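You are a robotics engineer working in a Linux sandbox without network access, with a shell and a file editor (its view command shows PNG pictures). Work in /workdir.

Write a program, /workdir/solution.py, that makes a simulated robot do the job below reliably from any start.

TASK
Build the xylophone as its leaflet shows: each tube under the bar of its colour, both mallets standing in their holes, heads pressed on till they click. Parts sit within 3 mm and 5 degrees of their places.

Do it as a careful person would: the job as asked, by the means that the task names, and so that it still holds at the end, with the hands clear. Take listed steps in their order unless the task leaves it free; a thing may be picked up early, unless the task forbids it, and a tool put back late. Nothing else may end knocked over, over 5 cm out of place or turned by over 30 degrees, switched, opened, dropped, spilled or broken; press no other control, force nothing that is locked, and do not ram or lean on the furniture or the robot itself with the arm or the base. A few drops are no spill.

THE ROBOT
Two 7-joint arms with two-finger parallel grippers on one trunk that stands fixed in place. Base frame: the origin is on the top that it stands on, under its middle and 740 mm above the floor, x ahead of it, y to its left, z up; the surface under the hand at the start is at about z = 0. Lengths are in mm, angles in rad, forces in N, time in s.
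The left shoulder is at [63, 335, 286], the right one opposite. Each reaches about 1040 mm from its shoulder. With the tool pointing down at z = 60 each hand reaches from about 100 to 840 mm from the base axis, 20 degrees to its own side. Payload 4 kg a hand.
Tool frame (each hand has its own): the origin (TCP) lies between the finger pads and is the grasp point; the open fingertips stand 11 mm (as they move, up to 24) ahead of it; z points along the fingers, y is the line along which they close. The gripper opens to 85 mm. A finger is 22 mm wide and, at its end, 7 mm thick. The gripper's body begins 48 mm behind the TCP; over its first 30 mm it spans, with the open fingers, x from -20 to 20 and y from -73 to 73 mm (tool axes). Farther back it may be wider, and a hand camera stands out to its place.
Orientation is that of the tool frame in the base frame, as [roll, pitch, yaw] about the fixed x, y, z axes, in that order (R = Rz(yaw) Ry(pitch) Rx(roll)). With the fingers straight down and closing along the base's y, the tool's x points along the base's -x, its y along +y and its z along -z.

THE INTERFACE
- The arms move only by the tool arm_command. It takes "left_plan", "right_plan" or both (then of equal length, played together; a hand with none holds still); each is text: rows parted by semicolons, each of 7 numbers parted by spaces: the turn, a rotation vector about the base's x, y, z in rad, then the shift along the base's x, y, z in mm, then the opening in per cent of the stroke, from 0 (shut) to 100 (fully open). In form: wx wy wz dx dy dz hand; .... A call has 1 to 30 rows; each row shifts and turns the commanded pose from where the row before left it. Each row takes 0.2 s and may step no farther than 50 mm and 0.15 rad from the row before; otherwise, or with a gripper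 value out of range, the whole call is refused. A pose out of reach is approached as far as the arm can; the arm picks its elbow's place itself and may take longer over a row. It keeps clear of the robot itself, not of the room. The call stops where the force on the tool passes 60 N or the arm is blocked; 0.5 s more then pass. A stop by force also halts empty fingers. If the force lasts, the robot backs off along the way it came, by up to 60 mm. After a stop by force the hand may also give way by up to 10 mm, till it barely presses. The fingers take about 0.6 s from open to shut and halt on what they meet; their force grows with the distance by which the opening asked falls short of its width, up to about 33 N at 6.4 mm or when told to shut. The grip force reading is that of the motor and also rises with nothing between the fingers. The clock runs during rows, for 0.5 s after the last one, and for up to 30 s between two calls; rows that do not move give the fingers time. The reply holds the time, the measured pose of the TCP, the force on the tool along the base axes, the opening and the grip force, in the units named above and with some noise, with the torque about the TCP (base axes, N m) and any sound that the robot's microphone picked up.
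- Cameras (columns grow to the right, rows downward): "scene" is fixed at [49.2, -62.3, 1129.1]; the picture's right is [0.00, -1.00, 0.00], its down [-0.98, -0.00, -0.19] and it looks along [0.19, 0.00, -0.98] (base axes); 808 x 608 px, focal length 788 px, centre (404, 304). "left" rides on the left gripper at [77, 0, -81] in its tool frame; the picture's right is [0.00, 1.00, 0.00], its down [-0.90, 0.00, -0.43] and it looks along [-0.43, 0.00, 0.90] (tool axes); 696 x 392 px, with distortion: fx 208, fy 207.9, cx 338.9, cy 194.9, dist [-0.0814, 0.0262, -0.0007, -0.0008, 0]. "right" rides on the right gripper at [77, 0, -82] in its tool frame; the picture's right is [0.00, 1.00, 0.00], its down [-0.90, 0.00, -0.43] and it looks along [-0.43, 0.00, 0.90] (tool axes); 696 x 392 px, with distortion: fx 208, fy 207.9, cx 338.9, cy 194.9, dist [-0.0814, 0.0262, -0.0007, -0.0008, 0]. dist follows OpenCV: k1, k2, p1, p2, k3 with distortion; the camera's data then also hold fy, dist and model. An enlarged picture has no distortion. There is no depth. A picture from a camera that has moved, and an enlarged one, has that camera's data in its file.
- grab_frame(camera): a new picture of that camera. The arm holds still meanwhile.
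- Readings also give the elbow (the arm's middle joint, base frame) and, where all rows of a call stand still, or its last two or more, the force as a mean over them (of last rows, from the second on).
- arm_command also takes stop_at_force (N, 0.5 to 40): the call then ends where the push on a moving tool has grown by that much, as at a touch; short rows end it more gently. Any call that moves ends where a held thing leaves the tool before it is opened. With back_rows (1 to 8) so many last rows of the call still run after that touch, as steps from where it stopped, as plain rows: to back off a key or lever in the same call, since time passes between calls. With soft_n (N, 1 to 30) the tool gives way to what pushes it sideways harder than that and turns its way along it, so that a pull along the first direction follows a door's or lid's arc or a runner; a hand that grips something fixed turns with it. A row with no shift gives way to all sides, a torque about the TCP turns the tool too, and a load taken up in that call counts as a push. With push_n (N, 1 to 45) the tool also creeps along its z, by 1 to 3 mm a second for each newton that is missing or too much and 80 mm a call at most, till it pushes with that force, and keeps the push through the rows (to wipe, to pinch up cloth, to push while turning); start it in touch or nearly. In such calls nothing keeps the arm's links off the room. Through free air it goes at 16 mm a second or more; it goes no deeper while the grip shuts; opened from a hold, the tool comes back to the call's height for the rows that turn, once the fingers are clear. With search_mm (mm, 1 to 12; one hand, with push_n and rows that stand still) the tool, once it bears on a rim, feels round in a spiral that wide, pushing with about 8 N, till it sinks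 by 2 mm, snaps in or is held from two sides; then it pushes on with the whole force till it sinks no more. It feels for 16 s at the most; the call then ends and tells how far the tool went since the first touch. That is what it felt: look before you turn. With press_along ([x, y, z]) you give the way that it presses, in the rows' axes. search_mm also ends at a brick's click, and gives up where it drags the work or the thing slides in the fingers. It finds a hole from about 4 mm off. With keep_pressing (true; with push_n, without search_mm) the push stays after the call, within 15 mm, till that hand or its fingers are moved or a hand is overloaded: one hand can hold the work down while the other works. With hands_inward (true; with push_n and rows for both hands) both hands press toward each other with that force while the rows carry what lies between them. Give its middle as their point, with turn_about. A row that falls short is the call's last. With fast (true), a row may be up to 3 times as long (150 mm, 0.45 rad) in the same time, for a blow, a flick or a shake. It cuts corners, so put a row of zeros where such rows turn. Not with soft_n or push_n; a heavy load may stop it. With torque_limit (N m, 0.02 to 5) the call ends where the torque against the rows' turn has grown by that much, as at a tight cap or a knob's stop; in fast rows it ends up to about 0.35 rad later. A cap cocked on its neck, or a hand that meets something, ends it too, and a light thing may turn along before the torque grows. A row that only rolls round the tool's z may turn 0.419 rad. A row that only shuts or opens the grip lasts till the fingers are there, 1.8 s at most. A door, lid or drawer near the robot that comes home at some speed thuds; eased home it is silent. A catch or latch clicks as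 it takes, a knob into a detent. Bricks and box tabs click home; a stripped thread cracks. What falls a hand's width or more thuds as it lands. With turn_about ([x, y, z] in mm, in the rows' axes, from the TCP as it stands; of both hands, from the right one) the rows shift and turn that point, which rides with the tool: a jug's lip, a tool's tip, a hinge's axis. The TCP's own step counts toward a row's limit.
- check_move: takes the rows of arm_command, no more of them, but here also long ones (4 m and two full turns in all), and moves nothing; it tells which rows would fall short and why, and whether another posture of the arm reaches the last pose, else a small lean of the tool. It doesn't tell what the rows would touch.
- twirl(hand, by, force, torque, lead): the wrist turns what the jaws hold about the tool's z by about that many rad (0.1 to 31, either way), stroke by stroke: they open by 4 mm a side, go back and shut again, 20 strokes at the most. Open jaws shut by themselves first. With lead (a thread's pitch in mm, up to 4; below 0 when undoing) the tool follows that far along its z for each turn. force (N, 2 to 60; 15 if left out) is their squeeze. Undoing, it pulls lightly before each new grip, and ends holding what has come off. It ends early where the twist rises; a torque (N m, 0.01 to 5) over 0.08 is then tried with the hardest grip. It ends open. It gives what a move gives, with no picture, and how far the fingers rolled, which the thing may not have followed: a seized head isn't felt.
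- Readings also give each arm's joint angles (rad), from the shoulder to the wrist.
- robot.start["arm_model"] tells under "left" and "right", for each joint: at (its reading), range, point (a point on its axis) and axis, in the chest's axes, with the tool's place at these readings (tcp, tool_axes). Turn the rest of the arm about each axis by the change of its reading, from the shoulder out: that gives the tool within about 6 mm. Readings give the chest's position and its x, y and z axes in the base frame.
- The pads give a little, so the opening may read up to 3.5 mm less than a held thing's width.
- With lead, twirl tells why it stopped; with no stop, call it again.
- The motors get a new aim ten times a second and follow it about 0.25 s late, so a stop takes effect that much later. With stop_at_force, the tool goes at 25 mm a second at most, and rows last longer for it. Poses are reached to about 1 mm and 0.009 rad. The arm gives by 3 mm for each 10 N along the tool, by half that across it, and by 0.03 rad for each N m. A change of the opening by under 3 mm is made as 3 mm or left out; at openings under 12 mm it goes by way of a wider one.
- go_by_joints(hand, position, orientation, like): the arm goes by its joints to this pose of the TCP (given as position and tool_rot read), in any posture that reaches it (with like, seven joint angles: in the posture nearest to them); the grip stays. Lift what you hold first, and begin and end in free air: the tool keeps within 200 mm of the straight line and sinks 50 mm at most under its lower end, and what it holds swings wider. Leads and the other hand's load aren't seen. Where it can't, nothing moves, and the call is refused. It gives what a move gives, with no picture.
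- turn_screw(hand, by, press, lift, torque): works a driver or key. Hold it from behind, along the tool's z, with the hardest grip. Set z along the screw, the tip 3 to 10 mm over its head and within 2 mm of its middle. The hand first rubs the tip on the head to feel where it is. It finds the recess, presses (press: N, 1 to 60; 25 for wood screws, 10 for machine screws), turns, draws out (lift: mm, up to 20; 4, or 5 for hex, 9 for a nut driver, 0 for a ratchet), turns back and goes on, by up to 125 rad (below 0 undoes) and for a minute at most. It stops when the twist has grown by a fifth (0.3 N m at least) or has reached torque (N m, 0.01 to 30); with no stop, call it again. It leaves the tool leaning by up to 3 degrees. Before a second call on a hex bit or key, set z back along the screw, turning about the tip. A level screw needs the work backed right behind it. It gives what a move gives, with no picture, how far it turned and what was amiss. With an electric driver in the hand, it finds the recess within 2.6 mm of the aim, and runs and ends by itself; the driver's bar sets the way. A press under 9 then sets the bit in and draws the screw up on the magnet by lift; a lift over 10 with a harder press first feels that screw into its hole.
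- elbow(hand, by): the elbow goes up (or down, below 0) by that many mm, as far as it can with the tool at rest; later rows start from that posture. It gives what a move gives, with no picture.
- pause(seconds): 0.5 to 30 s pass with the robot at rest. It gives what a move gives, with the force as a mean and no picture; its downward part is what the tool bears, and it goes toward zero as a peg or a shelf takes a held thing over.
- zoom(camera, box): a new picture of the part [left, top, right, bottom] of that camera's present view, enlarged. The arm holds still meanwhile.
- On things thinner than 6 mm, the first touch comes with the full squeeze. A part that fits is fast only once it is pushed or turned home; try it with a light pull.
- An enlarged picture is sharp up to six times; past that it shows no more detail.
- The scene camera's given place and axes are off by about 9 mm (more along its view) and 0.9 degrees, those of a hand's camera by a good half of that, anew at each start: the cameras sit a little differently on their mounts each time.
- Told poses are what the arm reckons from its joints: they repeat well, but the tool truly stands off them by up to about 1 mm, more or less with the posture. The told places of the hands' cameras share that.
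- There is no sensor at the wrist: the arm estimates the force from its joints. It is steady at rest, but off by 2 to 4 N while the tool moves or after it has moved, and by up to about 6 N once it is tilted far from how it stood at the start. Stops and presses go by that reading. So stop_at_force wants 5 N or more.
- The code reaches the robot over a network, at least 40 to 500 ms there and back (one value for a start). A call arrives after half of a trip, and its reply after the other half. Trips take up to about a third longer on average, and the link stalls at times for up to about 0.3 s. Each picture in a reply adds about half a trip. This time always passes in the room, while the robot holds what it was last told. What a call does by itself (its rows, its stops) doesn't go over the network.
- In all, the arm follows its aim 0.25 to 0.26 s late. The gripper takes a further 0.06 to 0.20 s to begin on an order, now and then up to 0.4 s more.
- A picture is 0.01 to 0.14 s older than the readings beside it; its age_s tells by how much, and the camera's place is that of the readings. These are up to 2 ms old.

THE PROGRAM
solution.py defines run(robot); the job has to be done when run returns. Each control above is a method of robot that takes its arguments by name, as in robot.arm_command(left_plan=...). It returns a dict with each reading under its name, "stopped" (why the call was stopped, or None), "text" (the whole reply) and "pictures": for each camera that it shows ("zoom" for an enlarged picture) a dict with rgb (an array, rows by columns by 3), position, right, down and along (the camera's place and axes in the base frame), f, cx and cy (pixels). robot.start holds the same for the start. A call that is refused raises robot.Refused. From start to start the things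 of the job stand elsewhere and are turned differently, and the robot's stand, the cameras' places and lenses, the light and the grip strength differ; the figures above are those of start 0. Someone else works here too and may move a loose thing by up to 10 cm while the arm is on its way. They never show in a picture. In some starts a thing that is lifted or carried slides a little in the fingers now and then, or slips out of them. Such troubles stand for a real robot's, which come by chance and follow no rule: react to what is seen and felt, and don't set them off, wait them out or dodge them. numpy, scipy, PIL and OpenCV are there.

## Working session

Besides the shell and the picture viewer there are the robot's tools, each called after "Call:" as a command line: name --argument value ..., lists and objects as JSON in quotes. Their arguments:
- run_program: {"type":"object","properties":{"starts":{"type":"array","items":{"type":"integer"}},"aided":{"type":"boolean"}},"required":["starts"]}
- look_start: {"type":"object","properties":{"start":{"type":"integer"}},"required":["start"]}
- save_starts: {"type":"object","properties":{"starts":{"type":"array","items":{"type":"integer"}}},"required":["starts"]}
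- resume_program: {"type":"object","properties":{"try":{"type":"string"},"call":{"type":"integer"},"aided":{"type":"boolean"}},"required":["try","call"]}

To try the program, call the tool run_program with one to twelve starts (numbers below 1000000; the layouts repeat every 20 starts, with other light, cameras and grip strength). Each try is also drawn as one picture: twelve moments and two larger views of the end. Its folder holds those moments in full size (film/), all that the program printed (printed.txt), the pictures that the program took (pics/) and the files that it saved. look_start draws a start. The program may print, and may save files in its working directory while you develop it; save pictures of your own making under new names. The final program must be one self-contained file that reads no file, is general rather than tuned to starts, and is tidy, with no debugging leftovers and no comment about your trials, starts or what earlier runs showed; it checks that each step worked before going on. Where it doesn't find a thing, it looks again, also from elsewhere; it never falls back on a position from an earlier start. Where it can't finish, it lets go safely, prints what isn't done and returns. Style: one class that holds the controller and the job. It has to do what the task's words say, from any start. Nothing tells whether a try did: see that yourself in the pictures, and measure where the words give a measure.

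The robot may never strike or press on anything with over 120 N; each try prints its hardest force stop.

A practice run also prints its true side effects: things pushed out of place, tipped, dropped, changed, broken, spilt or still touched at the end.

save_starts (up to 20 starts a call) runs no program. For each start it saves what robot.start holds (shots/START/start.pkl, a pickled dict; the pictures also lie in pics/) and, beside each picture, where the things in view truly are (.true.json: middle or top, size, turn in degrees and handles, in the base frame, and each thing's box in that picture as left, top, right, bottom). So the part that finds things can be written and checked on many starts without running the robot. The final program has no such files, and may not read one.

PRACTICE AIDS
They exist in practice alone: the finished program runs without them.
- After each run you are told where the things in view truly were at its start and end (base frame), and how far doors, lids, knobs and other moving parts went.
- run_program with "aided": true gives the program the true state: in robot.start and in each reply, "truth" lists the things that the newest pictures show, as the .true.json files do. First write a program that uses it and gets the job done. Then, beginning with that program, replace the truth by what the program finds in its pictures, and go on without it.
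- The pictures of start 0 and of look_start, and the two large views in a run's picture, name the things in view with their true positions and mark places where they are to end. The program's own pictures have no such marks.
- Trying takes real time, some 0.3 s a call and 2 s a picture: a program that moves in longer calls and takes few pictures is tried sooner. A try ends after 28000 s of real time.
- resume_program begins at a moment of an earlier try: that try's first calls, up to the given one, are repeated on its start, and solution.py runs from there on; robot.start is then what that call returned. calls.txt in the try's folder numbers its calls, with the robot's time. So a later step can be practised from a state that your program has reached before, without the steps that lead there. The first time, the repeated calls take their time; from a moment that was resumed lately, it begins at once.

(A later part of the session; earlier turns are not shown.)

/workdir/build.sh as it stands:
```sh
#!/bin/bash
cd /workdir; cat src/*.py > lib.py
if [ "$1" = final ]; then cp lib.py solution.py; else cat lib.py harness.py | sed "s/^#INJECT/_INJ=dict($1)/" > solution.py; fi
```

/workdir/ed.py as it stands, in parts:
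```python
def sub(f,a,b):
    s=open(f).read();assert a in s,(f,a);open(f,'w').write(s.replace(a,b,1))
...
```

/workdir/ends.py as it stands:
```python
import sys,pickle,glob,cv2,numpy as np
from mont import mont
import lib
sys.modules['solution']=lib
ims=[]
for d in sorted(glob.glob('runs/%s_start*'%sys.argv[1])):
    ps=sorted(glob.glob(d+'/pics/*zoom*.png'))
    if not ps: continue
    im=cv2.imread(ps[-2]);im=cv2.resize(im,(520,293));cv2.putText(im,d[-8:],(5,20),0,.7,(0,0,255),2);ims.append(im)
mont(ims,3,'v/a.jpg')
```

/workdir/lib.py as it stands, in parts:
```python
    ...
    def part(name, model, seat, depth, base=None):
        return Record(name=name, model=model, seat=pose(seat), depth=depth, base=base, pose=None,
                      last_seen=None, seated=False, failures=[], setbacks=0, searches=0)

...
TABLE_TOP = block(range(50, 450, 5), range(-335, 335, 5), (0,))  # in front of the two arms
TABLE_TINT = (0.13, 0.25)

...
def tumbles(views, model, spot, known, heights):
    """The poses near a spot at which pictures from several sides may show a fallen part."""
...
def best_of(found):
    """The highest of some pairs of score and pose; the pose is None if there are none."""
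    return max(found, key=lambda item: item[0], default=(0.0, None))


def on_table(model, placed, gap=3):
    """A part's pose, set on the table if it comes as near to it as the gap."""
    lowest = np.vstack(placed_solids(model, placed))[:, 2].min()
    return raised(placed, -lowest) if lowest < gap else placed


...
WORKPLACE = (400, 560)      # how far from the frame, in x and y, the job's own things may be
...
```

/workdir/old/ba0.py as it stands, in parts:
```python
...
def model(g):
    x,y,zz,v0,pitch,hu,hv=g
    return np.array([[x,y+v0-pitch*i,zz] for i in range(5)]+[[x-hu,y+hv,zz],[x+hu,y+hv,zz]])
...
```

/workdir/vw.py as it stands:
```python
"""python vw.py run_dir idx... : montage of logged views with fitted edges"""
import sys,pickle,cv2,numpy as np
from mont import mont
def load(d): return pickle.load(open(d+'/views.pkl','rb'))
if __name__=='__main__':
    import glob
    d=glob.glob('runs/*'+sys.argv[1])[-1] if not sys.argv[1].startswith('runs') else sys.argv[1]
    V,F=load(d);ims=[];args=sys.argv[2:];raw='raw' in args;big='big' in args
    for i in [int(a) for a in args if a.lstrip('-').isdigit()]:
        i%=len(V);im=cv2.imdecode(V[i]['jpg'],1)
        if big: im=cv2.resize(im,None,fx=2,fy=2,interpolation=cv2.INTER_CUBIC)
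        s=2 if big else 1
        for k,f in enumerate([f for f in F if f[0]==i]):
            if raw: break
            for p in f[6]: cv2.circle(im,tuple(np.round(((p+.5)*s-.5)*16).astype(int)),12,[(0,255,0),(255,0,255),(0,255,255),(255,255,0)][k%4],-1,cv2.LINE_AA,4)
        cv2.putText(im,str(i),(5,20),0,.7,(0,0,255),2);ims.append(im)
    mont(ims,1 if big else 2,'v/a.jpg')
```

```bash
cd /workdir && grep -n "def find_fallen" -A60 src/*.py | cut -d- -f3- | head -120; grep -n "def tumbles" -A40 src/*.py | cut -d- -f3- | head -70
```

```text
src/f_job.py:334:    def find_fallen(self, part, views, spot):
        """Take up a lost part's pose if the pictures show it fallen over or lying on something."""
        known = placed_solids(FRAME, self.frame)[1:] + placed_solids(LEAFLET, self.leaflet)
        for other in self.parts:
            if other.pose is not None and other is not part:
                known += placed_solids(other.model, other.pose)
        heights = self.heights(without=part, wall=False)
        _, placed = best_of(tumbles(views, part.model, spot, known, heights))
        if placed is not None:
            part.pose = on_table(part.model, placed)

    def find_way_up(self, head):
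        """A head looks much the same however it lies, so it is looked at from all round."""
        middle = middle_of(head.model, head.pose)
        views = self.look_at(middle, (0, 1.4, 2.8, -1.4, -2.6), slant=0.8, radius=60)
        if views:
            heights = self.heights(without=head, wall=False)
            _, placed = best_of(attitudes(views, head.model, middle, heights))
            head.pose = on_table(head.model, placed)

    def lookouts(self, hand, point, away, yaws, slant):
        """For each yaw that allows it, a tool pose from which the camera looks down at a point."""
        arm, lens = self.arms[hand], self.lenses[hand]
        maps = [np.maximum(self.heights(25), self.unknown_heights())]
        back = pose(-lens.mount[:3, 3] - away * unit(np.array([-slant, 0, 1])))
        leans = np.vstack([(0, 0, 0), circle(0.35, count=8), circle(0.7, count=8)])
        x, y, _ = point - arm.points[1]
        for yaw in np.arctan2(y, x) + np.array(yaws):
            tools = [pose(point, lean) @ downward((0, 0, 0), yaw) @ back for lean in leans]
            options = [Record(tool=tool, cost=np.linalg.norm(lean) + crowding(maps, tool, [STROKE]))
                       for lean, tool in zip(leans, tools)]
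            best = cheapest(arm, options, 0)
            if best:
                yield best.tool

    def calibrate(self):
        """Find how the working hand's camera sits on its mount, from three views of the frame."""
        lens, views, frames = self.lenses[self.hand], [], []
        top = apply(self.frame, block((-75, 75), (-145, 145), (PLATE_TOP,)))
        for tool in list(self.lookouts(self.hand, top.mean(axis=0), 260, (-1.3, 0.1, 1.5), 0.15)):
            self.travel(tool)
            view = self.photo(top)
            score, frame = self.sight_frame(view)
            if score > SURE:
                views.append(view)
                frames.append(frame)
        if len(views) > 1:
            correction, error = mount_correction(views, frames)
            lens.mount, lens.sure = lens.mount @ correction, error < 1.5
            for view in views:
                view.camera = view.tool @ lens.mount
            self.place_frame(views, frames[0])

    def past_load(self, view):
        """The view without what the part in the hand hides."""
        if not self.held:
            return view
        placed = view.tool @ inverse(self.held.pose)
        return masked(view, placed_solids(self.held.part.model, placed))

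    def follow_frame(self, view):
src/d_search.py:179:def tumbles(views, model, spot, known, heights):
    """The poses near a spot at which pictures from several sides may show a fallen part."""
    body = model.solids[0 if model.kind != "tube" else 1]
    colours = {model.colour, body.colour or model.colour}
    if model.kind == "tube":
        solids = [solid(piece.points, model.colour) for piece in model.solids]
        model = Record(**{**vars(model), "solids": solids})
    grid = np.mgrid[-220:220:CELL, -220:220:CELL, CELL / 2:170:CELL]
    points = np.moveaxis(grid, 0, -1) + spot * (1, 1, 0)
    votes = evidence(views, colours, points.reshape(-1, *points.shape[2:]), known, heights)
    votes = votes.reshape(points.shape[:-1]) * (points[..., 2] > height_under(heights, points) + 2)
    votes[points[..., 0] < 0] = -1
    shell = skin([piece.points for piece in model.solids], 6)
    spread = (0.04, 0.15, 0.15, 12, 8, 8) if slender(model) else (0.2, 0.2, 0.2, 8, 8, 8)
    for rod in rods(votes, points, np.ptp(body.points, axis=0).max(), model.width):
        for placed in tumble_guesses(model, body, rod):
            for reach in (12, 5, 3):
                placed = fit(views, model, placed, spread, reach, heights, rod)
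            score, share = support(views, model, placed, heights)
            fresh = evidence(views, colours, apply(placed, core(body))[None], known, heights).mean()
            afloat = abs(headroom(heights, apply(placed, shell)))
            if score > 0.4 and share > 0.4 and fresh > 0.3 and afloat < 25:
                doubt = 0.015 * np.clip(afloat - 4, 0, 10)
                yield score + 0.35 * marking(views, model, placed) - doubt, placed


def attitudes(views, model, middle, heights):
    """The ways in which a head may stand or lie at a place, each scored picture by picture."""
    spread = (1e-4, 1e-4, 0.01, 3, 3, 2)
    for turn in ((0, 0, 0), (180, 0, 0), *circle(90, count=36)):
        guess = pose(middle, np.multiply(turn, DEG)) @ pose(-middle_of(model, pose()))
        fits = [fit([view], model, guess, spread, 5, heights, pose(middle)) for view in views]
        scores, shares = np.transpose([agreement(view, model, placed, heights)
                                       for view, placed in zip(views, fits)])
        socket = max(marking([view], model, placed) for view, placed in zip(views, fits))
        yield np.average(scores, weights=shares + 1e-6) + 0.35 * socket, guess


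def slides(view, model, guess, axes):
    """The poses of a held part, each with its score, if it has or has not slid about the axes."""
    starts = [(0, 0, (0.01, 1e-4, 0.01, 0.02, 0.7, 0.02), 2, 0)]
```

```bash
cd /workdir && sed -n 255,333p src/f_job.py; python ends.py 034
```

```text
        return (frame_under([bar for bar in self.bars if bar.seated]),
                height_map(chain(placed_solids(FRAME, frame), *solids)))

    def sight_frame(self, view):
        """How well, and at which pose, a picture shows the frame, wherever that is."""
        found, tried = [], []
        for frame in frame_guesses(view):
            if not any(alike(frame, other, 12, 0.14) for other in tried):
                tried.append(frame)
                model, heights = self.assembly(raised(frame, -12))
                for reach in (10, 4):
                    frame = fit([view], model, frame, (0.03, 0.03, 0.1, 15, 15, 10), reach, heights)
                score, share = agreement(view, model, frame, heights)
                found.append((score * (share > 0.25), frame))
        return best_of(found)

    def place_frame(self, views, guess):
        """Take up the level pose near a guess at which the frame fits all the pictures."""
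        guess = levelled(guess)
        model, heights = self.assembly(guess)
        self.shift_frame(fit(views, model, guess, (1e-4, 1e-4, 0.03, 12, 12, 0.1), 12, heights))

    def find_frame(self, views):
        """Find the frame by its rings; False if no picture shows it."""
        score, frame = best_of(map(self.sight_frame, views))
        if score > 0.6:
            self.place_frame(views, frame)
        return score > 0.6

    def find_leaflet(self, views):
        """Find the leaflet, which stands behind the frame, so as to keep clear of it."""
        heights = height_map(placed_solids(FRAME, self.frame))
        behind = pose(self.frame[:3, 3] + (140, 0, 0))
        views = [view for view in views if contour(view, LEAFLET, behind).share > 0.15]
        spread = (1e-4, 1e-4, 0.1, 50, 50, 0.1)
        found = [fit(views, LEAFLET, behind @ pose((x, y, 0)), spread, 40, heights)
                 for x in (-30, 10, 50) for y in (-60, 0, 60)]
        self.leaflet = max(found, key=lambda leaflet: sum(
            np.prod(agreement(view, LEAFLET, leaflet, heights)) for view in views))

    def find_parts(self, views):
        """Take up the places of all the parts that the pictures show at rest, and list those."""
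        heights = self.heights(loose=False, wall=False)
        waiting = [part for part in self.parts if not part.seated
                   and (part.pose is None or at_rest(part.model, part.pose))]
        models = {id(part.model): part.model for part in waiting}.values()
        found = [(score, share, model, placed) for model in models for view in views
                 for score, share, placed in sightings(view, model, heights)
                 if share > (0.85 if model.kind == "stick" else 0.55)
                 and (np.abs(placed - self.frame)[:2, 3] < WORKPLACE).all()]
        found.sort(key=lambda item: -item[0] * min(item[1], 0.9))
        seen = []
        for score, _, model, placed in found:
            middle = middle_of(model, placed)
            twins = [part for part in self.parts if part.model is model]
            free = [twin for twin in twins if twin in waiting]
            taken = seen + [twin for twin in twins if twin not in waiting]
            if not free or any(distance(other, middle) < 20 for other in taken):
                continue
            part = min(free, key=lambda twin: distance(twin, middle))
            moved = distance(part, middle)
            needed = SURE if part.pose is None else SURE - 0.1 if moved < 12 else SURE + 0.1
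            if score > needed and moved <= STRAY:
                part.pose, part.last_seen = placed, middle
                waiting.remove(part)
                seen.append(part)
        self.find_rest()
        return seen

    def find_rest(self):
        """The rest lies under the two sticks as long as they lie side by side."""
        sticks = [stick.pose for stick in self.sticks
                  if stick.pose is not None and at_rest(stick.model, stick.pose)]
        if len(sticks) == 2 and sticks[0][:3, 2] @ sticks[1][:3, 2] > 0.99:
            first, second = (apply(stick, STICK_LENGTH / 2 * UP) for stick in sticks)
            x, y, _ = sticks[0][:3, 2] + sticks[1][:3, 2]
            if abs(np.linalg.norm(first - second) - NOTCH_SPACING) < 6:
                self.rest = pose((first + second) / 2 * (1, 1, 0), np.arctan2(y, x) * UP)
```

```bash
cd /workdir && cat ed.py | head -30; cat > p6.py <<'EOF'
from ed import *
sub(C, "TABLE_TINT = (0.13, 0.25)", "TABLE_TINT = (0.123, 0.238)")
sub(J, """        _, placed = best_of(tumbles(views, part.model, spot, known, heights))
        if placed is not None:
            part.pose = on_table(part.model, placed)
""", """        _, placed = best_of(tumbles(views, part.model, spot, known, heights))
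        if placed is not None and self.at_workplace(placed):
            part.pose = on_table(part.model, placed)
""")
sub(J, """                 if share > (0.85 if model.kind == "stick" else 0.55)
                 and (np.abs(placed - self.frame)[:2, 3] < WORKPLACE).all()]
""", """                 if share > (0.85 if model.kind == "stick" else 0.55) and self.at_workplace(placed)]
""")
sub(J, """    def find_parts(self, views):
""", """    def at_workplace(self, placed):
        return (np.abs(placed - self.frame)[:2, 3] < WORKPLACE).all()

    def find_parts(self, views):
""")
EOF
python p6.py && ./build.sh && python lint.py; awk 'length>100' lib.py
```

```text
def sub(f,a,b):
    s=open(f).read();assert a in s,(f,a);open(f,'w').write(s.replace(a,b,1))
def between(f,a,b,new):
    s=open(f).read();i=s.index(a);j=s.index(b,i) if b else len(s);open(f,'w').write(s[:i]+new+s[j:])
G,M,C,H,S,P,J=['src/'+n+'.py' for n in 'a_geometry b_models c_vision d_map d_search e_paths f_job'.split()]
unused top {'run'}
unused methods {'__init__'}
undefined self set() unused self set() clash set()
unused local supposing {'self'}
[]
```

View /workdir/v/a.jpg

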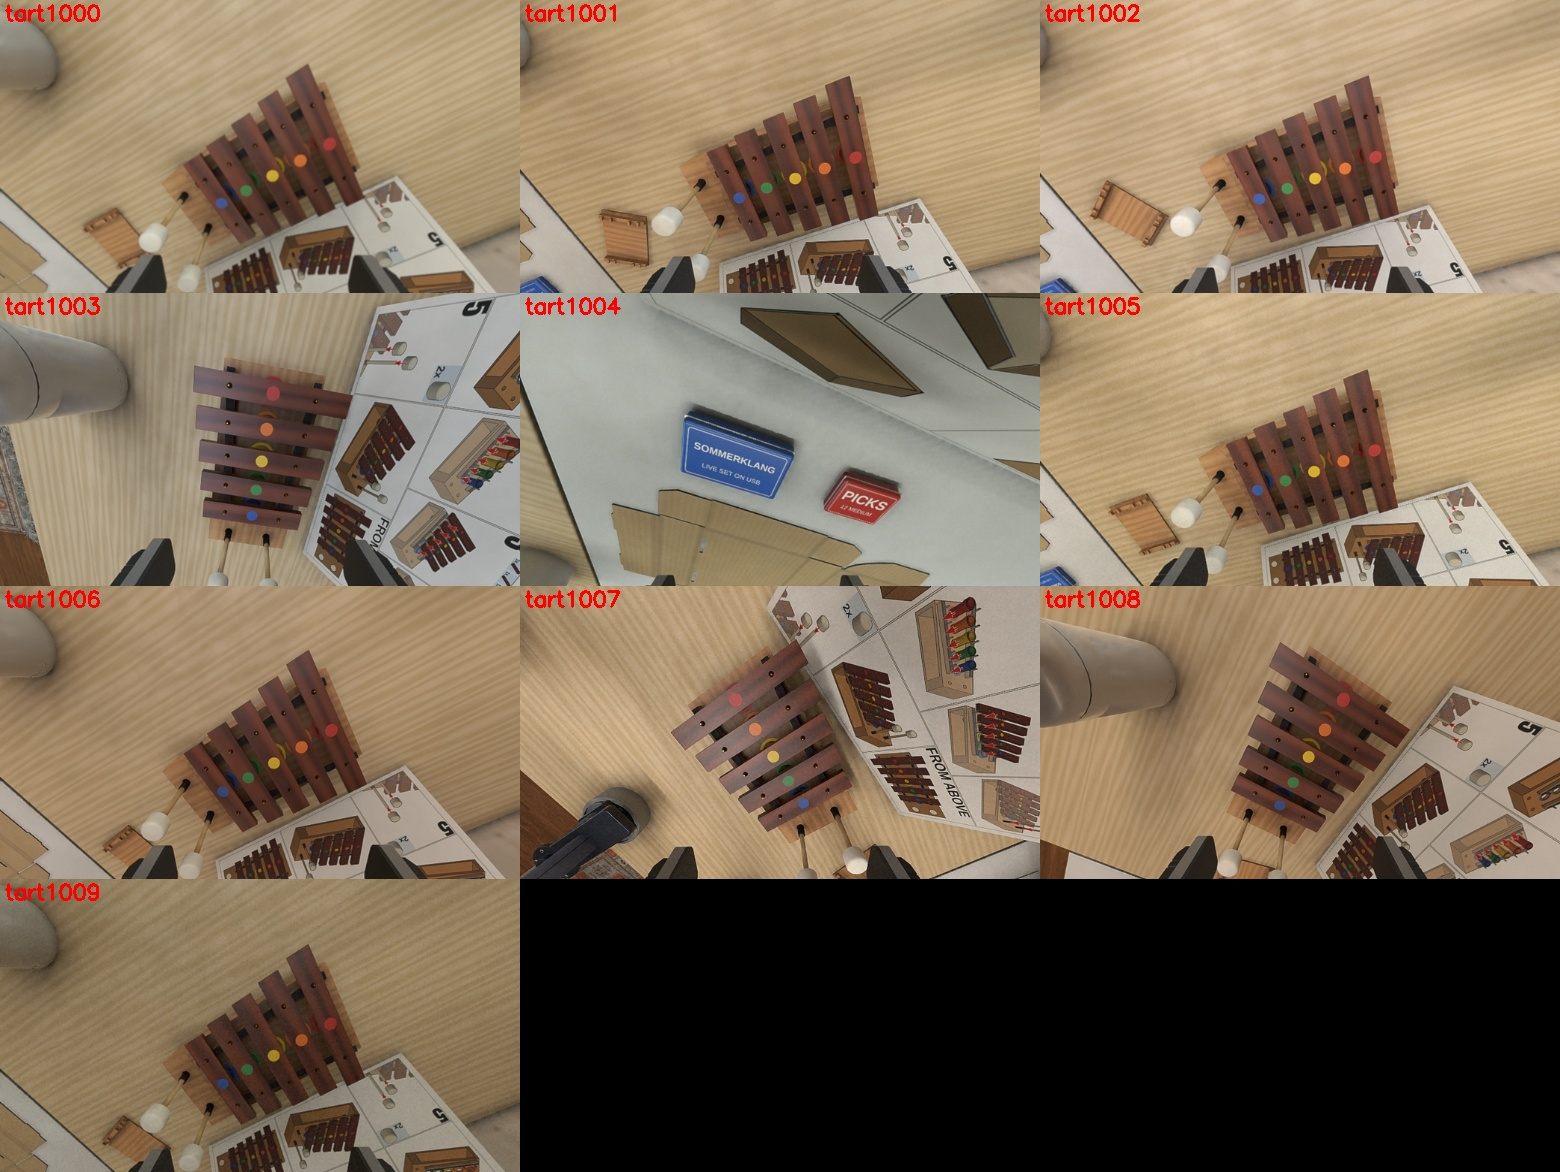

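Call:
run_program --starts '[1004,324,344,329,338]' --aided true

```text
start 1004: the program ran to its end; ended at 644 s after 404 calls; force stops 0; side effects: none; picture: runs/036_start1004/film.png
truly, at the start (base frame, mm): red resonator tube middle [432.0, -223.0, 37.0], turned 6.0 degrees; red-dot bar middle [357.0, 345.0, 6.0], turned -93.0 degrees; orange resonator tube middle [358.0, -236.0, 33.0], turned 99.0 degrees; orange-dot bar middle [82.0, 120.0, 6.0], turned 112.0 degrees; yellow resonator tube middle [223.0, 101.0, 29.0], turned 71.0 degrees; yellow-dot bar middle [478.0, 469.0, 6.0], turned -84.0 degrees; green resonator tube middle [368.0, -154.0, 24.0], turned -15.0 degrees; green-dot bar middle [255.0, 239.0, 6.0], turned 116.0 degrees; blue resonator tube middle [129.0, 19.0, 21.0], turned -148.0 degrees; blue-dot bar middle [268.0, 432.0, 6.0], turned -64.0 degrees; mallet stick middle [411.0, -297.0, 19.0], turned -96.0 degrees; mallet stick middle [406.0, -346.0, 19.0], turned -96.0 degrees; mallet head middle [186.0, -115.0, 12.0], turned -112.0 degrees; mallet head middle [235.0, -148.0, 12.0], turned -107.0 degrees; xylophone leaflet middle [570.0, 51.0, 133.0], turned -89.0 degrees; xylophone frame middle [328.0, 40.0, 57.0], turned -90.0 degrees
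truly, at the end (base frame, mm): red resonator tube middle [328.0, 145.0, 51.0], turned 8.0 degrees; red-dot bar middle [329.0, 145.0, 100.0], turned -91.0 degrees; orange resonator tube middle [329.0, 103.0, 55.0], turned 101.0 degrees; orange-dot bar middle [328.0, 102.0, 100.0], turned 90.0 degrees; yellow resonator tube middle [328.0, 61.0, 59.0], turned 14.0 degrees; yellow-dot bar middle [329.0, 61.0, 100.0], turned -90.0 degrees; green resonator tube middle [328.0, 19.0, 64.0], turned -15.0 degrees; green-dot bar middle [329.0, 19.0, 100.0], turned 90.0 degrees; blue resonator tube middle [328.0, -23.0, 67.0], turned -90.0 degrees; blue-dot bar middle [329.0, -23.0, 100.0], turned -90.0 degrees; mallet stick middle [296.0, -75.0, 116.0], turned 42.0 degrees; mallet stick middle [360.0, -75.0, 116.0], turned 30.0 degrees; mallet head middle [360.0, -75.0, 199.0], turned -141.0 degrees; mallet head middle [296.0, -75.0, 199.0], turned -168.0 degrees; yellow plug middle [173.0, 674.0, 6.0], turned 148.0 degrees; yellow plug middle [213.0, 674.0, 6.0], turned 17.0 degrees
truly, parts that move: brown pizza-style box right side turns from 90 (shut) to 0 (open) degrees: 0 at the start, 0 to 0 on the way, 0 at the end; brown pizza-style box left side turns from 90 (shut) to 0 (open) degrees: 0 at the start, 0 to 0 on the way, 0 at the end; brown pizza-style box left front ear turns from 90 (shut) to 0 (open) degrees: -0 at the start, -0 to -0 on the way, -0 at the end; brown pizza-style box front wall turns from 90 (shut) to 0 (open) degrees: -0 at the start, -0 to -0 on the way, -0 at the end
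The xylophone is built.

start 324: the program ran to its end; ended at 666 s after 426 calls; force stops 0; side effects: none; picture: runs/036_start324/film.png
truly, at the start (base frame, mm): red resonator tube middle [432.0, -223.0, 37.0], turned 6.0 degrees; red-dot bar middle [357.0, 345.0, 6.0], turned -93.0 degrees; orange resonator tube middle [358.0, -235.0, 33.0], turned 99.0 degrees; orange-dot bar middle [82.0, 120.0, 6.0], turned 112.0 degrees; yellow resonator tube middle [223.0, 101.0, 29.0], turned 71.0 degrees; yellow-dot bar middle [478.0, 469.0, 6.0], turned -84.0 degrees; green resonator tube middle [368.0, -154.0, 24.0], turned -15.0 degrees; green-dot bar middle [255.0, 239.0, 6.0], turned 116.0 degrees; blue resonator tube middle [129.0, 20.0, 21.0], turned -148.0 degrees; blue-dot bar middle [267.0, 432.0, 6.0], turned -64.0 degrees; mallet stick middle [411.0, -297.0, 19.0], turned -96.0 degrees; mallet stick middle [406.0, -345.0, 19.0], turned -96.0 degrees; mallet head middle [186.0, -115.0, 12.0], turned -112.0 degrees; mallet head middle [236.0, -147.0, 12.0], turned -107.0 degrees; xylophone leaflet middle [570.0, 52.0, 133.0], turned -89.0 degrees; stick rest middle [409.0, -321.0, 10.0], turned -96.0 degrees
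truly, at the end (base frame, mm): red resonator tube middle [328.0, 145.0, 51.0], turned 8.0 degrees; red-dot bar middle [329.0, 145.0, 100.0], turned -90.0 degrees; orange resonator tube middle [329.0, 103.0, 55.0], turned 101.0 degrees; orange-dot bar middle [328.0, 103.0, 100.0], turned 91.0 degrees; yellow resonator tube middle [329.0, 61.0, 59.0], turned 15.0 degrees; yellow-dot bar middle [328.0, 61.0, 100.0], turned -90.0 degrees; green resonator tube middle [328.0, 19.0, 64.0], turned -15.0 degrees; green-dot bar middle [329.0, 20.0, 100.0], turned 90.0 degrees; blue resonator tube middle [329.0, -23.0, 67.0], turned -105.0 degrees; blue-dot bar middle [329.0, -23.0, 100.0], turned -90.0 degrees; mallet stick middle [296.0, -75.0, 116.0], turned 41.0 degrees; mallet stick middle [360.0, -75.0, 116.0], turned 32.0 degrees; mallet head middle [360.0, -75.0, 199.0], turned -138.0 degrees; mallet head middle [296.0, -75.0, 199.0], turned -168.0 degrees; yellow plug middle [173.0, 674.0, 6.0], turned 148.0 degrees; yellow plug middle [213.0, 674.0, 6.0], turned 17.0 degrees
truly, parts that move: brown pizza-style box right side turns from 90 (shut) to 0 (open) degrees: 0 at the start, 0 to 0 on the way, 0 at the end; brown pizza-style box left side turns from 90 (shut) to 0 (open) degrees: 0 at the start, 0 to 0 on the way, 0 at the end; brown pizza-style box front wall turns from 90 (shut) to 0 (open) degrees: -0 at the start, -0 to -0 on the way, -0 at the end; brown pizza-style box left front ear turns from 90 (shut) to 0 (open) degrees: -0 at the start, -0 to -0 on the way, -0 at the end
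Setback: the blue bar slipped out.
The xylophone is built.

start 344: the program ran to its end; ended at 624 s after 404 calls; force stops 0; side effects: none; picture: runs/036_start344/film.png
truly, at the start (base frame, mm): red resonator tube middle [432.0, -223.0, 37.0], turned 6.0 degrees; red-dot bar middle [357.0, 345.0, 6.0], turned -93.0 degrees; orange resonator tube middle [358.0, -235.0, 33.0], turned 99.0 degrees; orange-dot bar middle [82.0, 120.0, 6.0], turned 112.0 degrees; yellow resonator tube middle [223.0, 101.0, 29.0], turned 71.0 degrees; yellow-dot bar middle [478.0, 469.0, 6.0], turned -84.0 degrees; green resonator tube middle [368.0, -154.0, 24.0], turned -15.0 degrees; green-dot bar middle [255.0, 239.0, 6.0], turned 116.0 degrees; blue resonator tube middle [129.0, 20.0, 21.0], turned -148.0 degrees; blue-dot bar middle [267.0, 432.0, 6.0], turned -64.0 degrees; mallet stick middle [411.0, -297.0, 19.0], turned -96.0 degrees; mallet stick middle [406.0, -345.0, 19.0], turned -96.0 degrees; mallet head middle [186.0, -115.0, 12.0], turned -112.0 degrees; mallet head middle [236.0, -147.0, 12.0], turned -107.0 degrees; xylophone leaflet middle [570.0, 52.0, 133.0], turned -89.0 degrees; xylophone frame middle [328.0, 40.0, 57.0], turned -90.0 degrees
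truly, at the end (base frame, mm): red resonator tube middle [328.0, 145.0, 51.0], turned 8.0 degrees; red-dot bar middle [329.0, 145.0, 100.0], turned -90.0 degrees; orange resonator tube middle [327.0, 103.0, 55.0], turned 41.0 degrees; orange-dot bar middle [328.0, 103.0, 100.0], turned 91.0 degrees; yellow resonator tube middle [329.0, 61.0, 59.0], turned 14.0 degrees; yellow-dot bar middle [329.0, 60.0, 100.0], turned -90.0 degrees; green resonator tube middle [328.0, 19.0, 64.0], turned -14.0 degrees; green-dot bar middle [329.0, 19.0, 100.0], turned 90.0 degrees; blue resonator tube middle [328.0, -23.0, 67.0], turned -105.0 degrees; blue-dot bar middle [329.0, -24.0, 100.0], turned -90.0 degrees; mallet stick middle [360.0, -75.0, 116.0], turned 59.0 degrees; mallet stick middle [296.0, -75.0, 116.0], turned 18.0 degrees; mallet head middle [360.0, -75.0, 199.0], turned -142.0 degrees; mallet head middle [296.0, -75.0, 199.0], turned -93.0 degrees; yellow plug middle [173.0, 674.0, 6.0], turned 148.0 degrees; yellow plug middle [213.0, 674.0, 6.0], turned 17.0 degrees
truly, parts that move: brown pizza-style box right side turns from 90 (shut) to 0 (open) degrees: 0 at the start, 0 to 0 on the way, 0 at the end; brown pizza-style box left side turns from 90 (shut) to 0 (open) degrees: 0 at the start, 0 to 0 on the way, 0 at the end; brown pizza-style box front wall turns from 90 (shut) to 0 (open) degrees: -0 at the start, -0 to -0 on the way, -0 at the end; brown pizza-style box left front ear turns from 90 (shut) to 0 (open) degrees: -0 at the start, -0 to -0 on the way, -0 at the end
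The xylophone is built.

start 329: the program ran to its end; ended at 822 s after 451 calls; force stops 0; side effects: none; picture: runs/036_start329/film.png
truly, at the start (base frame, mm): red resonator tube middle [603.0, -375.0, 37.0], turned -6.0 degrees; red-dot bar middle [298.0, 192.0, 6.0], turned -84.0 degrees; orange resonator tube middle [164.0, -371.0, 33.0], turned 152.0 degrees; orange-dot bar middle [159.0, -22.0, 6.0], turned 1.0 degrees; yellow resonator tube middle [421.0, -333.0, 29.0], turned -3.0 degrees; yellow-dot bar middle [486.0, 319.0, 6.0], turned -93.0 degrees; green resonator tube middle [241.0, -73.0, 24.0], turned 29.0 degrees; green-dot bar middle [375.0, 85.0, 6.0], turned -110.0 degrees; blue resonator tube middle [267.0, -313.0, 21.0], turned -92.0 degrees; blue-dot bar middle [394.0, 265.0, 6.0], turned -86.0 degrees; mallet stick middle [428.0, -429.0, 19.0], turned -76.0 degrees; mallet stick middle [440.0, -477.0, 19.0], turned -76.0 degrees; mallet head middle [168.0, -245.0, 12.0], turned 31.0 degrees; mallet head middle [331.0, -333.0, 12.0], turned 117.0 degrees; xylophone frame middle [378.0, -110.0, 57.0], turned -90.0 degrees; stick rest middle [434.0, -453.0, 10.0], turned -76.0 degrees
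truly, at the end (base frame, mm): red resonator tube middle [378.0, -4.0, 51.0], turned 132.0 degrees; red-dot bar middle [379.0, -5.0, 100.0], turned -90.0 degrees; orange resonator tube middle [378.0, -48.0, 55.0], turned -74.0 degrees; orange-dot bar middle [379.0, -47.0, 100.0], turned 90.0 degrees; yellow resonator tube middle [378.0, -89.0, 59.0], turned 57.0 degrees; yellow-dot bar middle [379.0, -89.0, 100.0], turned -91.0 degrees; green resonator tube middle [378.0, -131.0, 64.0], turned 135.0 degrees; green-dot bar middle [378.0, -130.0, 100.0], turned -90.0 degrees; blue resonator tube middle [378.0, -173.0, 67.0], turned -17.0 degrees; blue-dot bar middle [379.0, -172.0, 100.0], turned 90.0 degrees; mallet stick middle [346.0, -224.0, 116.0], turned -177.0 degrees; mallet stick middle [410.0, -224.0, 116.0], turned 139.0 degrees; mallet head middle [410.0, -224.0, 199.0], turned -14.0 degrees; mallet head middle [346.0, -224.0, 199.0], turned 131.0 degrees; brown pizza-style box right front ear middle [127.0, -701.0, 2.0], turned to -0.0 degrees (shut 90.0, open 0.0); brown pizza-style box inner wall middle [245.0, -641.0, 2.0], turned to -0.0 degrees (shut 90.0, open 0.0)
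truly, parts that move: brown pizza-style box right front ear turns from 90 (shut) to 0 (open) degrees: -0 at the start, -0 to -0 on the way, -0 at the end; brown pizza-style box inner wall turns from 90 (shut) to 0 (open) degrees: -0 at the start, -0 to -0 on the way, -0 at the end; brown pizza-style box left front ear turns from 90 (shut) to 0 (open) degrees: -0 at the start, -0 to -0 on the way, -0 at the end
Setback: the frame is not where it was.
The xylophone is built.

start 338: the program ran to its end; ended at 597 s after 413 calls; force stops 0; side effects: none; picture: runs/036_start338/film.png
truly, at the start (base frame, mm): red resonator tube middle [220.0, -579.0, 37.0], turned -120.0 degrees; red-dot bar middle [414.0, -66.0, 6.0], turned -94.0 degrees; orange resonator tube middle [432.0, -294.0, 33.0], turned 137.0 degrees; orange-dot bar middle [348.0, -175.0, 6.0], turned -91.0 degrees; yellow resonator tube middle [527.0, -613.0, 29.0], turned -107.0 degrees; yellow-dot bar middle [399.0, 84.0, 6.0], turned -87.0 degrees; green resonator tube middle [453.0, -767.0, 24.0], turned -32.0 degrees; green-dot bar middle [366.0, -123.0, 6.0], turned -86.0 degrees; blue resonator tube middle [373.0, -583.0, 21.0], turned 74.0 degrees; blue-dot bar middle [242.0, -6.0, 6.0], turned -84.0 degrees; mallet stick middle [382.0, -654.0, 19.0], turned -93.0 degrees; mallet stick middle [380.0, -703.0, 19.0], turned -93.0 degrees; mallet head middle [274.0, -549.0, 12.0], turned -103.0 degrees; mallet head middle [429.0, -512.0, 12.0], turned -32.0 degrees; brown pizza-style box inner wall middle [195.0, -891.0, 2.0], turned to -0.0 degrees (shut 90.0, open 0.0); brown pizza-style box wall top middle [195.0, -920.0, 2.0], turned to -0.0 degrees (shut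 90.0, open 0.0)
truly, at the end (base frame, mm): red resonator tube middle [329.0, -255.0, 51.0], turned -10.0 degrees; red-dot bar middle [329.0, -255.0, 100.0], turned -90.0 degrees; orange resonator tube middle [328.0, -298.0, 55.0], turned -166.0 degrees; orange-dot bar middle [329.0, -297.0, 100.0], turned -90.0 degrees; yellow resonator tube middle [329.0, -339.0, 59.0], turned -105.0 degrees; yellow-dot bar middle [328.0, -339.0, 100.0], turned -90.0 degrees; green resonator tube middle [328.0, -381.0, 64.0], turned -32.0 degrees; green-dot bar middle [328.0, -381.0, 100.0], turned -90.0 degrees; blue resonator tube middle [329.0, -424.0, 67.0], turned 103.0 degrees; blue-dot bar middle [328.0, -424.0, 100.0], turned -90.0 degrees; mallet stick middle [361.0, -475.0, 116.0], turned 40.0 degrees; mallet stick middle [297.0, -475.0, 116.0], turned 1.0 degrees; mallet head middle [297.0, -475.0, 199.0], turned -164.0 degrees; mallet head middle [361.0, -475.0, 199.0], turned -32.0 degrees
truly, parts that move: brown pizza-style box inner wall turns from 90 (shut) to 0 (open) degrees: -0 at the start, -0 to -0 on the way, -0 at the end; brown pizza-style box wall top turns from 90 (shut) to 0 (open) degrees: -0 at the start, -0 to -0 on the way, -0 at the end; brown pizza-style box left front ear turns from 90 (shut) to 0 (open) degrees: -0 at the start, -0 to -0 on the way, -0 at the end
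Setback: the blue bar slipped out.
The xylophone is built.
```

```bash
cd /workdir && grep -n "def follow_frame" -A32 src/f_job.py; grep -n -B14 -A10 "not where" runs/036_start329/log.txt | cut -c1-200; cat harness.py | head -80
```

```text
396:    def follow_frame(self, view):
397-        """The frame's pose in a picture, or None if it is gone; its known pose follows in part."""
398-        view, heights = self.past_load(view), self.heights(wall=False)
399-        for shift in (0.4, 1.5):
400-            spread = (1e-4, 1e-4, 0.001, shift, shift, 0.3)
401-            frame = fit([view], FRAME, self.frame, spread, 4, heights)
402-            score, share = agreement(view, FRAME, frame, heights)
403-            if score > 0.5:
404-                step = share * difference(self.frame, frame)
405-                self.shift_frame(levelled(nudged(self.frame, step)))
406-                return frame
407-        return None if score < min(0.35, 3.5 * share) else self.frame
408-
409-    def follow_stick(self, stick, view):
410-        """Bring a standing stick's pose up to date: the frame's pose, or None if it is gone."""
411-        view, heights = self.past_load(view), self.heights(without=stick, wall=False)
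412-        spread = (0.02, 0.02, 1e-4, 0.3, 0.3, 0.1)
413-        placed = fit([view], stick.model, stick.pose, spread, 4, heights, self.pivot(stick))
414-        if agreement(view, stick.model, placed, heights)[0] < 0.4:
415-            return None
416-        stick.pose = placed
417-        return self.frame
418-
419-    def look_around(self):
420-        """The first look: the frame, the leaflet, the cameras' mounts and the parts."""
421-        views = self.survey()
422-        for lens in self.lenses.values():
423-            lens.cast = colour_cast([view for view in views if view.lens is lens])
424-        if not self.find_frame(views) and not self.find_frame(self.survey(ELSEWHERE)):
425-            raise RuntimeError("the frame is not in sight")
426-        self.find_leaflet(views)
427-        for hand in self.hands():
428-            self.use(hand)
801- 686.8   fit confirm head view96 at [ 168.4 -245.    -0.4] d [0.    0.    0.001] [ 0.  -0.9 -0.4] agree 0.95 1.00
802- 686.8   #372 arm r 1  [171.4, -234.6, 29.9] F [-1.2, -0.9, 3.8] gap 24.8 E565 q 0.8 0.8 -0.4 2.2 0.5 0.9 -0.3 
803- 689.4   #373 arm r 4  [171.4, -234.1, 70.1] F [-1.5, -1.3, 1.4] gap 24.8 E601 q 0.7 0.7 -0.4 2.2 0.4 1.0 -0.3 
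804- 691.1   > draw_out
805- 691.1  < take {hand=right take={tool=<170.3 -235.0 29.5|74 40> width=25.00 gap=45.00 room=0.00 cost=0.12} leave={tool=<420.9 -225.7 217.0|0 39> goal=<411.2 -225.7 187.5|0 57> drop=0 cost=0.50} co
806- 691.1  > insert first head
807- 691.1   > travel <420.6 -220.2 285.9|30 39>
808- 691.1    #375 arm r 5  [221.0, -232.3, 165.7] F [-0.8, -0.8, 0.1] gap 24.8 E660 q 0.5 0.5 -0.4 2.1 0.3 1.3 -0.1 
809- 693.5    #376 arm r 4  [295.5, -228.6, 216.9] F [0.0, -0.9, 1.2] gap 24.8 E660 q 0.4 0.5 -0.3 1.8 0.3 1.5 -0.0 
810- 695.2    #377 arm r 4  [370.2, -223.2, 278.8] F [-1.2, -1.0, 1.9] gap 24.8 E640 q 0.3 0.6 -0.3 1.4 0.2 1.8 0.1 
811- 696.9    #378 arm r 4  [420.3, -220.8, 285.5] F [0.1, -0.6, 1.8] gap 24.8 E606 q 0.3 0.7 -0.2 1.1 0.2 2.0 0.1 
812- 698.6      TRUE mallet head [411.0, -226.0, 267.0] -14.0 0
813- 698.6   fit slides head view97 at [ 411.  -226.4  255.6] d [-0. -0. -0.] [ 0.1 -0.1 -0. ] agree 0.96 0.46
814- 698.6   fit follow_stick stick view97 at [ 411.  -225.9   31. ] d [-0.007  0.01  -0.   ] [-0.2 -0.1 -0. ] agree 0.35 0.18
815: 698.6   !! insert RuntimeError('the frame is not where it was')
816- 698.6  > look_for_frame
817- 698.6   > travel <408.4 -88.7 305.3|34 0>
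818- 698.6    #381 arm r 6  [411.6, -156.1, 286.8] F [0.7, -0.9, 3.4] gap 24.8 E655 q 0.3 0.5 -0.3 1.3 0.1 1.7 -0.0 
819- 701.8    #382 arm r 6  [408.3, -88.9, 305.8] F [1.0, 0.7, 3.3] gap 24.8 E688 q 0.4 0.3 -0.3 1.5 0.1 1.3 -0.1 
820- 703.9      TRUE mallet head [411.0, -87.0, 285.0] -17.0 40
821- 703.9   > travel <345.8 -93.0 305.3|149 0>
822- 703.9    #385 arm r 19  [345.8, -93.6, 305.5] F [-1.1, -0.4, 1.4] gap 24.8 E697 q 0.1 0.2 -0.7 1.7 0.1 1.3 1.8 
823- 709.6      TRUE mallet head [343.0, -92.0, 285.0] 98.0 40
824- 709.6   > travel <386.2 -147.4 305.3|-79 0>
825- 709.6    #388 arm r 30  [383.5, -146.1, 305.8] F [0.2, 0.1, 1.0] gap 24.8 E701 q 0.4 0.2 -0.1 1.7 0.0 1.3 -1.8 


# ======== development harness
import pickle as _pk, time as _time, traceback as _tb, functools as _ft
np.set_printoptions(precision=3,suppress=True,linewidth=200)
_LOG=open('log.txt','w'); _VIEWS=[]; _SNAPS=[]; _FITS=[]; _J=[None]; _depth=[0]
def _log(*a): print('%6.1f'%_J[0].state['clock'],' '*_depth[0],*a,file=_LOG,flush=True)
def _fmt(a):
    if isinstance(a,Record) and hasattr(a,'model'): return a.name
    if isinstance(a,Record) and hasattr(a,'image'): return 'view%d'%a.index
    if isinstance(a,Record): return '{'+' '.join('%s=%s'%(k,_fmt(v)) for k,v in vars(a).items() if k!='spin')+'}'
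    if isinstance(a,np.ndarray) and a.shape==(4,4):
        t,s=tilt_and_spin(a) if a[2,2]<-.05 else (a[:3,2],0); return '<%.1f %.1f %.1f|%d %d>'%(*a[:3,3],s/DEG,np.linalg.norm(t)/DEG)
    if isinstance(a,np.ndarray): return str(a) if a.size<10 else 'arr'
    if isinstance(a,(list,tuple)): return '['+','.join(map(_fmt,a[:14]))+']'
    if isinstance(a,float): return '%.2f'%a
    return str(a)
def _trace(name):
    f=getattr(XylophoneBuilder,name,None)
    if f is None: return
    def g(self,*a,**k):
        _log('>',name,*map(_fmt,a));_depth[0]+=1
        if name in('choose','insert','look_for','set_aside'): _SNAPS.append(_pk.dumps({k:v for k,v in vars(self).items() if k not in('robot','state')}|{'clock':self.state['clock'],'state':{k:v for k,v in self.state.items() if k not in('pictures','truth')},'arg':a}))
        try: r=f(self,*a,**k)
        except Exception as e: _log('!!',name,repr(e)[:200]);raise
        finally: _depth[0]-=1
        if r is not None: _log('<',name,_fmt(r))
        return r
    setattr(XylophoneBuilder,name,g)
for _n in 'take insert choose travel go_by_joints calibrate sits find_parts find_frame survey enter set_aside press look_for look_for_frame let_go plan find_fallen make_room plan_drag review finish_mallet press_from_above draw_out'.split(): _trace(_n)
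_make_view=make_view
def make_view(picture,lens,tool,gap):
    v=_make_view(picture,lens,tool,gap);v.index=len(_VIEWS)
    _VIEWS.append(dict(jpg=cv2.imencode('.jpg',picture['rgb'][...,::-1],[1,97])[1],pic={k:x for k,x in picture.items() if k!='rgb'},lens=lens,gap=gap,tool=tool,hand=_J[0].hand,clock=_J[0].state['clock']));return v
_fit=fit
def fit(views,model,guess,spread,reach,heights=None,axes=None):
    r=_fit(views,model,guess,spread,reach,heights,axes)
    who=_tb.extract_stack(limit=2)[0].name
    if who=='slides' and abs(difference(guess,r)[3:]).max()<.6 and spread[1]>.001 and _FITS and _FITS[-1][0]==views[-1].index: return r
    if who not in('sightings','tumbles','attitudes','sight_frame','find_leaflet','<listcomp>') and views:
        v=views[-1];e=contour(v,model,r,heights);_FITS.append((v.index,who,model.kind,getattr(model,'colour',''),guess,r,e.pixels))
        p=middle_of(model,r) if model.kind!='frame' else r[:3,3];d=difference(guess,r)
        _log('fit',who,model.kind,'view%d'%v.index,'at',r[:3,3].round(1),'d',d[:3].round(3),d[3:].round(1),'agree %.2f %.2f'%agreement(v,model,r,heights))
    return r
_mc=mount_correction
def mount_correction(*a):
    r=_mc(*a);_log('mount',difference(np.eye(4),r[0]),r[1]);return r
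_DROP=[False];_RNG=[None];_INJ={}
#INJECT
_carry=XylophoneBuilder.carry
def _carry2(self,part,goals,height):
    k=part.model.kind
    if _INJ.get(k,(0,0))[0]>0 and part.setbacks==0 and _RNG[0].random()<_INJ[k][1]:
        _INJ[k]=(_INJ[k][0]-1,_INJ[k][1]);_DROP[0]=True
    if _INJ.get('frame',(0,0))[0]>0 and part.setbacks==0 and _RNG[0].random()<_INJ['frame'][1]:
        _INJ['frame']=(_INJ['frame'][0]-1,_INJ['frame'][1]);d=_RNG[0].uniform(-1,1,3)*(25,60,.15)
        self.shift_frame(nudged(self.frame,np.array([0,0,d[2],-abs(d[0]),d[1],0])));_log('INJECT frame',d)
        if len(goals)==1: goals=[self.seat(part)]
    return _carry(self,part,goals,height)
XylophoneBuilder.carry=_carry2
_press=XylophoneBuilder.press
def _press2(self,home):
    global PRESSES
    keep=PRESSES
    if self.held and _INJ.get('weak',(0,0))[0]>0 and _RNG[0].random()<_INJ['weak'][1]:
        _INJ['weak']=(_INJ['weak'][0]-1,_INJ['weak'][1]);PRESSES=(8,);_log('INJECT weak')
    try: return _press(self,home)
    finally: PRESSES=keep
XylophoneBuilder.press=_press2
class _Robot:
    def __init__(s,r): s.r=r;s.start=r.start;s.Refused=r.Refused;s.n=0;s.truth={}
    def __getattr__(s,n):
        def call(**k):
            s.n+=1
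            if n=='arm_command' and _DROP[0]:
                key=_J[0].hand+'_plan';rows=k[key].split('; ');_DROP[0]=False
                at=int(_RNG[0].integers(1 if _J[0].held.part.model.kind!='head' else max(1,len(rows)//2),max(2,len(rows)-1)));rows=rows[:at+2]+['0 0 0 0 0 0 0']*5
                gap=(_J[0].held.part.model.width+8)/.85
                rows=[r if not at<=i<at+4 else r.rsplit(' ',1)[0]+' %.1f'%gap for i,r in enumerate(rows)][:30]
                k[key]='; '.join(rows);_log('INJECT drop',_J[0].held.part.name,'row',at)
```

```bash
cd /workdir && python vw.py 036_start329 97 big; grep -h "fit follow_stick" runs/03[0-6]*/log.txt | awk '{print $(NF-1), $NF}' | sort -n | head -20; grep -h "fit follow_stick" runs/03[0-6]*/log.txt | wc -l; grep -n "follow_stick" -B12 -A16 src/f_job.py | sed -n 30,90p
```

```text
0.00 0.00
0.00 0.00
0.00 0.00
0.00 0.00
0.02 0.63
0.35 0.18
0.57 0.14
0.61 0.17
0.61 0.58
0.61 0.59
0.61 0.64
0.66 0.19
0.70 0.64
0.72 0.52
0.73 0.07
0.75 0.65
0.77 0.47
0.77 0.64
0.78 0.57
0.78 0.61
105
--
796-        return leave
797-
798-    def aim(self, part, spin, wary):
799-        """Look at the held part and its seat: the tool's poses at the seat's mouth and in it.
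800-
801-        A wary look takes a seat that it does not see as a sign that the frame has been moved.
802-        """
803-        placed = self.tool() @ inverse(self.held.pose)
804-        body = circle(15, 40 * UP) if part in self.sticks else part.model.solids[0].points
805-        view = self.photo(np.vstack([apply(placed, body), circle(15, placed[:3, 3]),
806-                                     circle(35, self.seat(part)[:3, 3] + part.depth * UP)]))
807-        self.measure_grip(view)
808:        frame = self.follow_stick(part.base, view) if part.base else self.follow_frame(view)
809-        if frame is None and wary:
810-            self.frame_moved, self.trying = True, None
811-            raise RuntimeError("the frame is not where it was")
812-        if frame is None and part.base:
813-            part.base.pose, part.base.seated = None, False
814-            raise RuntimeError(f"the {part.base.name} is not seen standing")
815-        frame = self.frame if frame is None else frame
816-        home = frame @ part.seat @ spin @ self.held.pose
817-        return pose(self.lean(part) + part.depth * UP) @ home, home
818-
819-    def lean(self, part):
820-        """How far the tip of the stick that is to bear a part leans out of the upright."""
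821-        if not part.base:
822-            return np.zeros(3)
823-        return apply(part.base.pose - self.seat(part.base), STICK_LENGTH * UP)
824-
```

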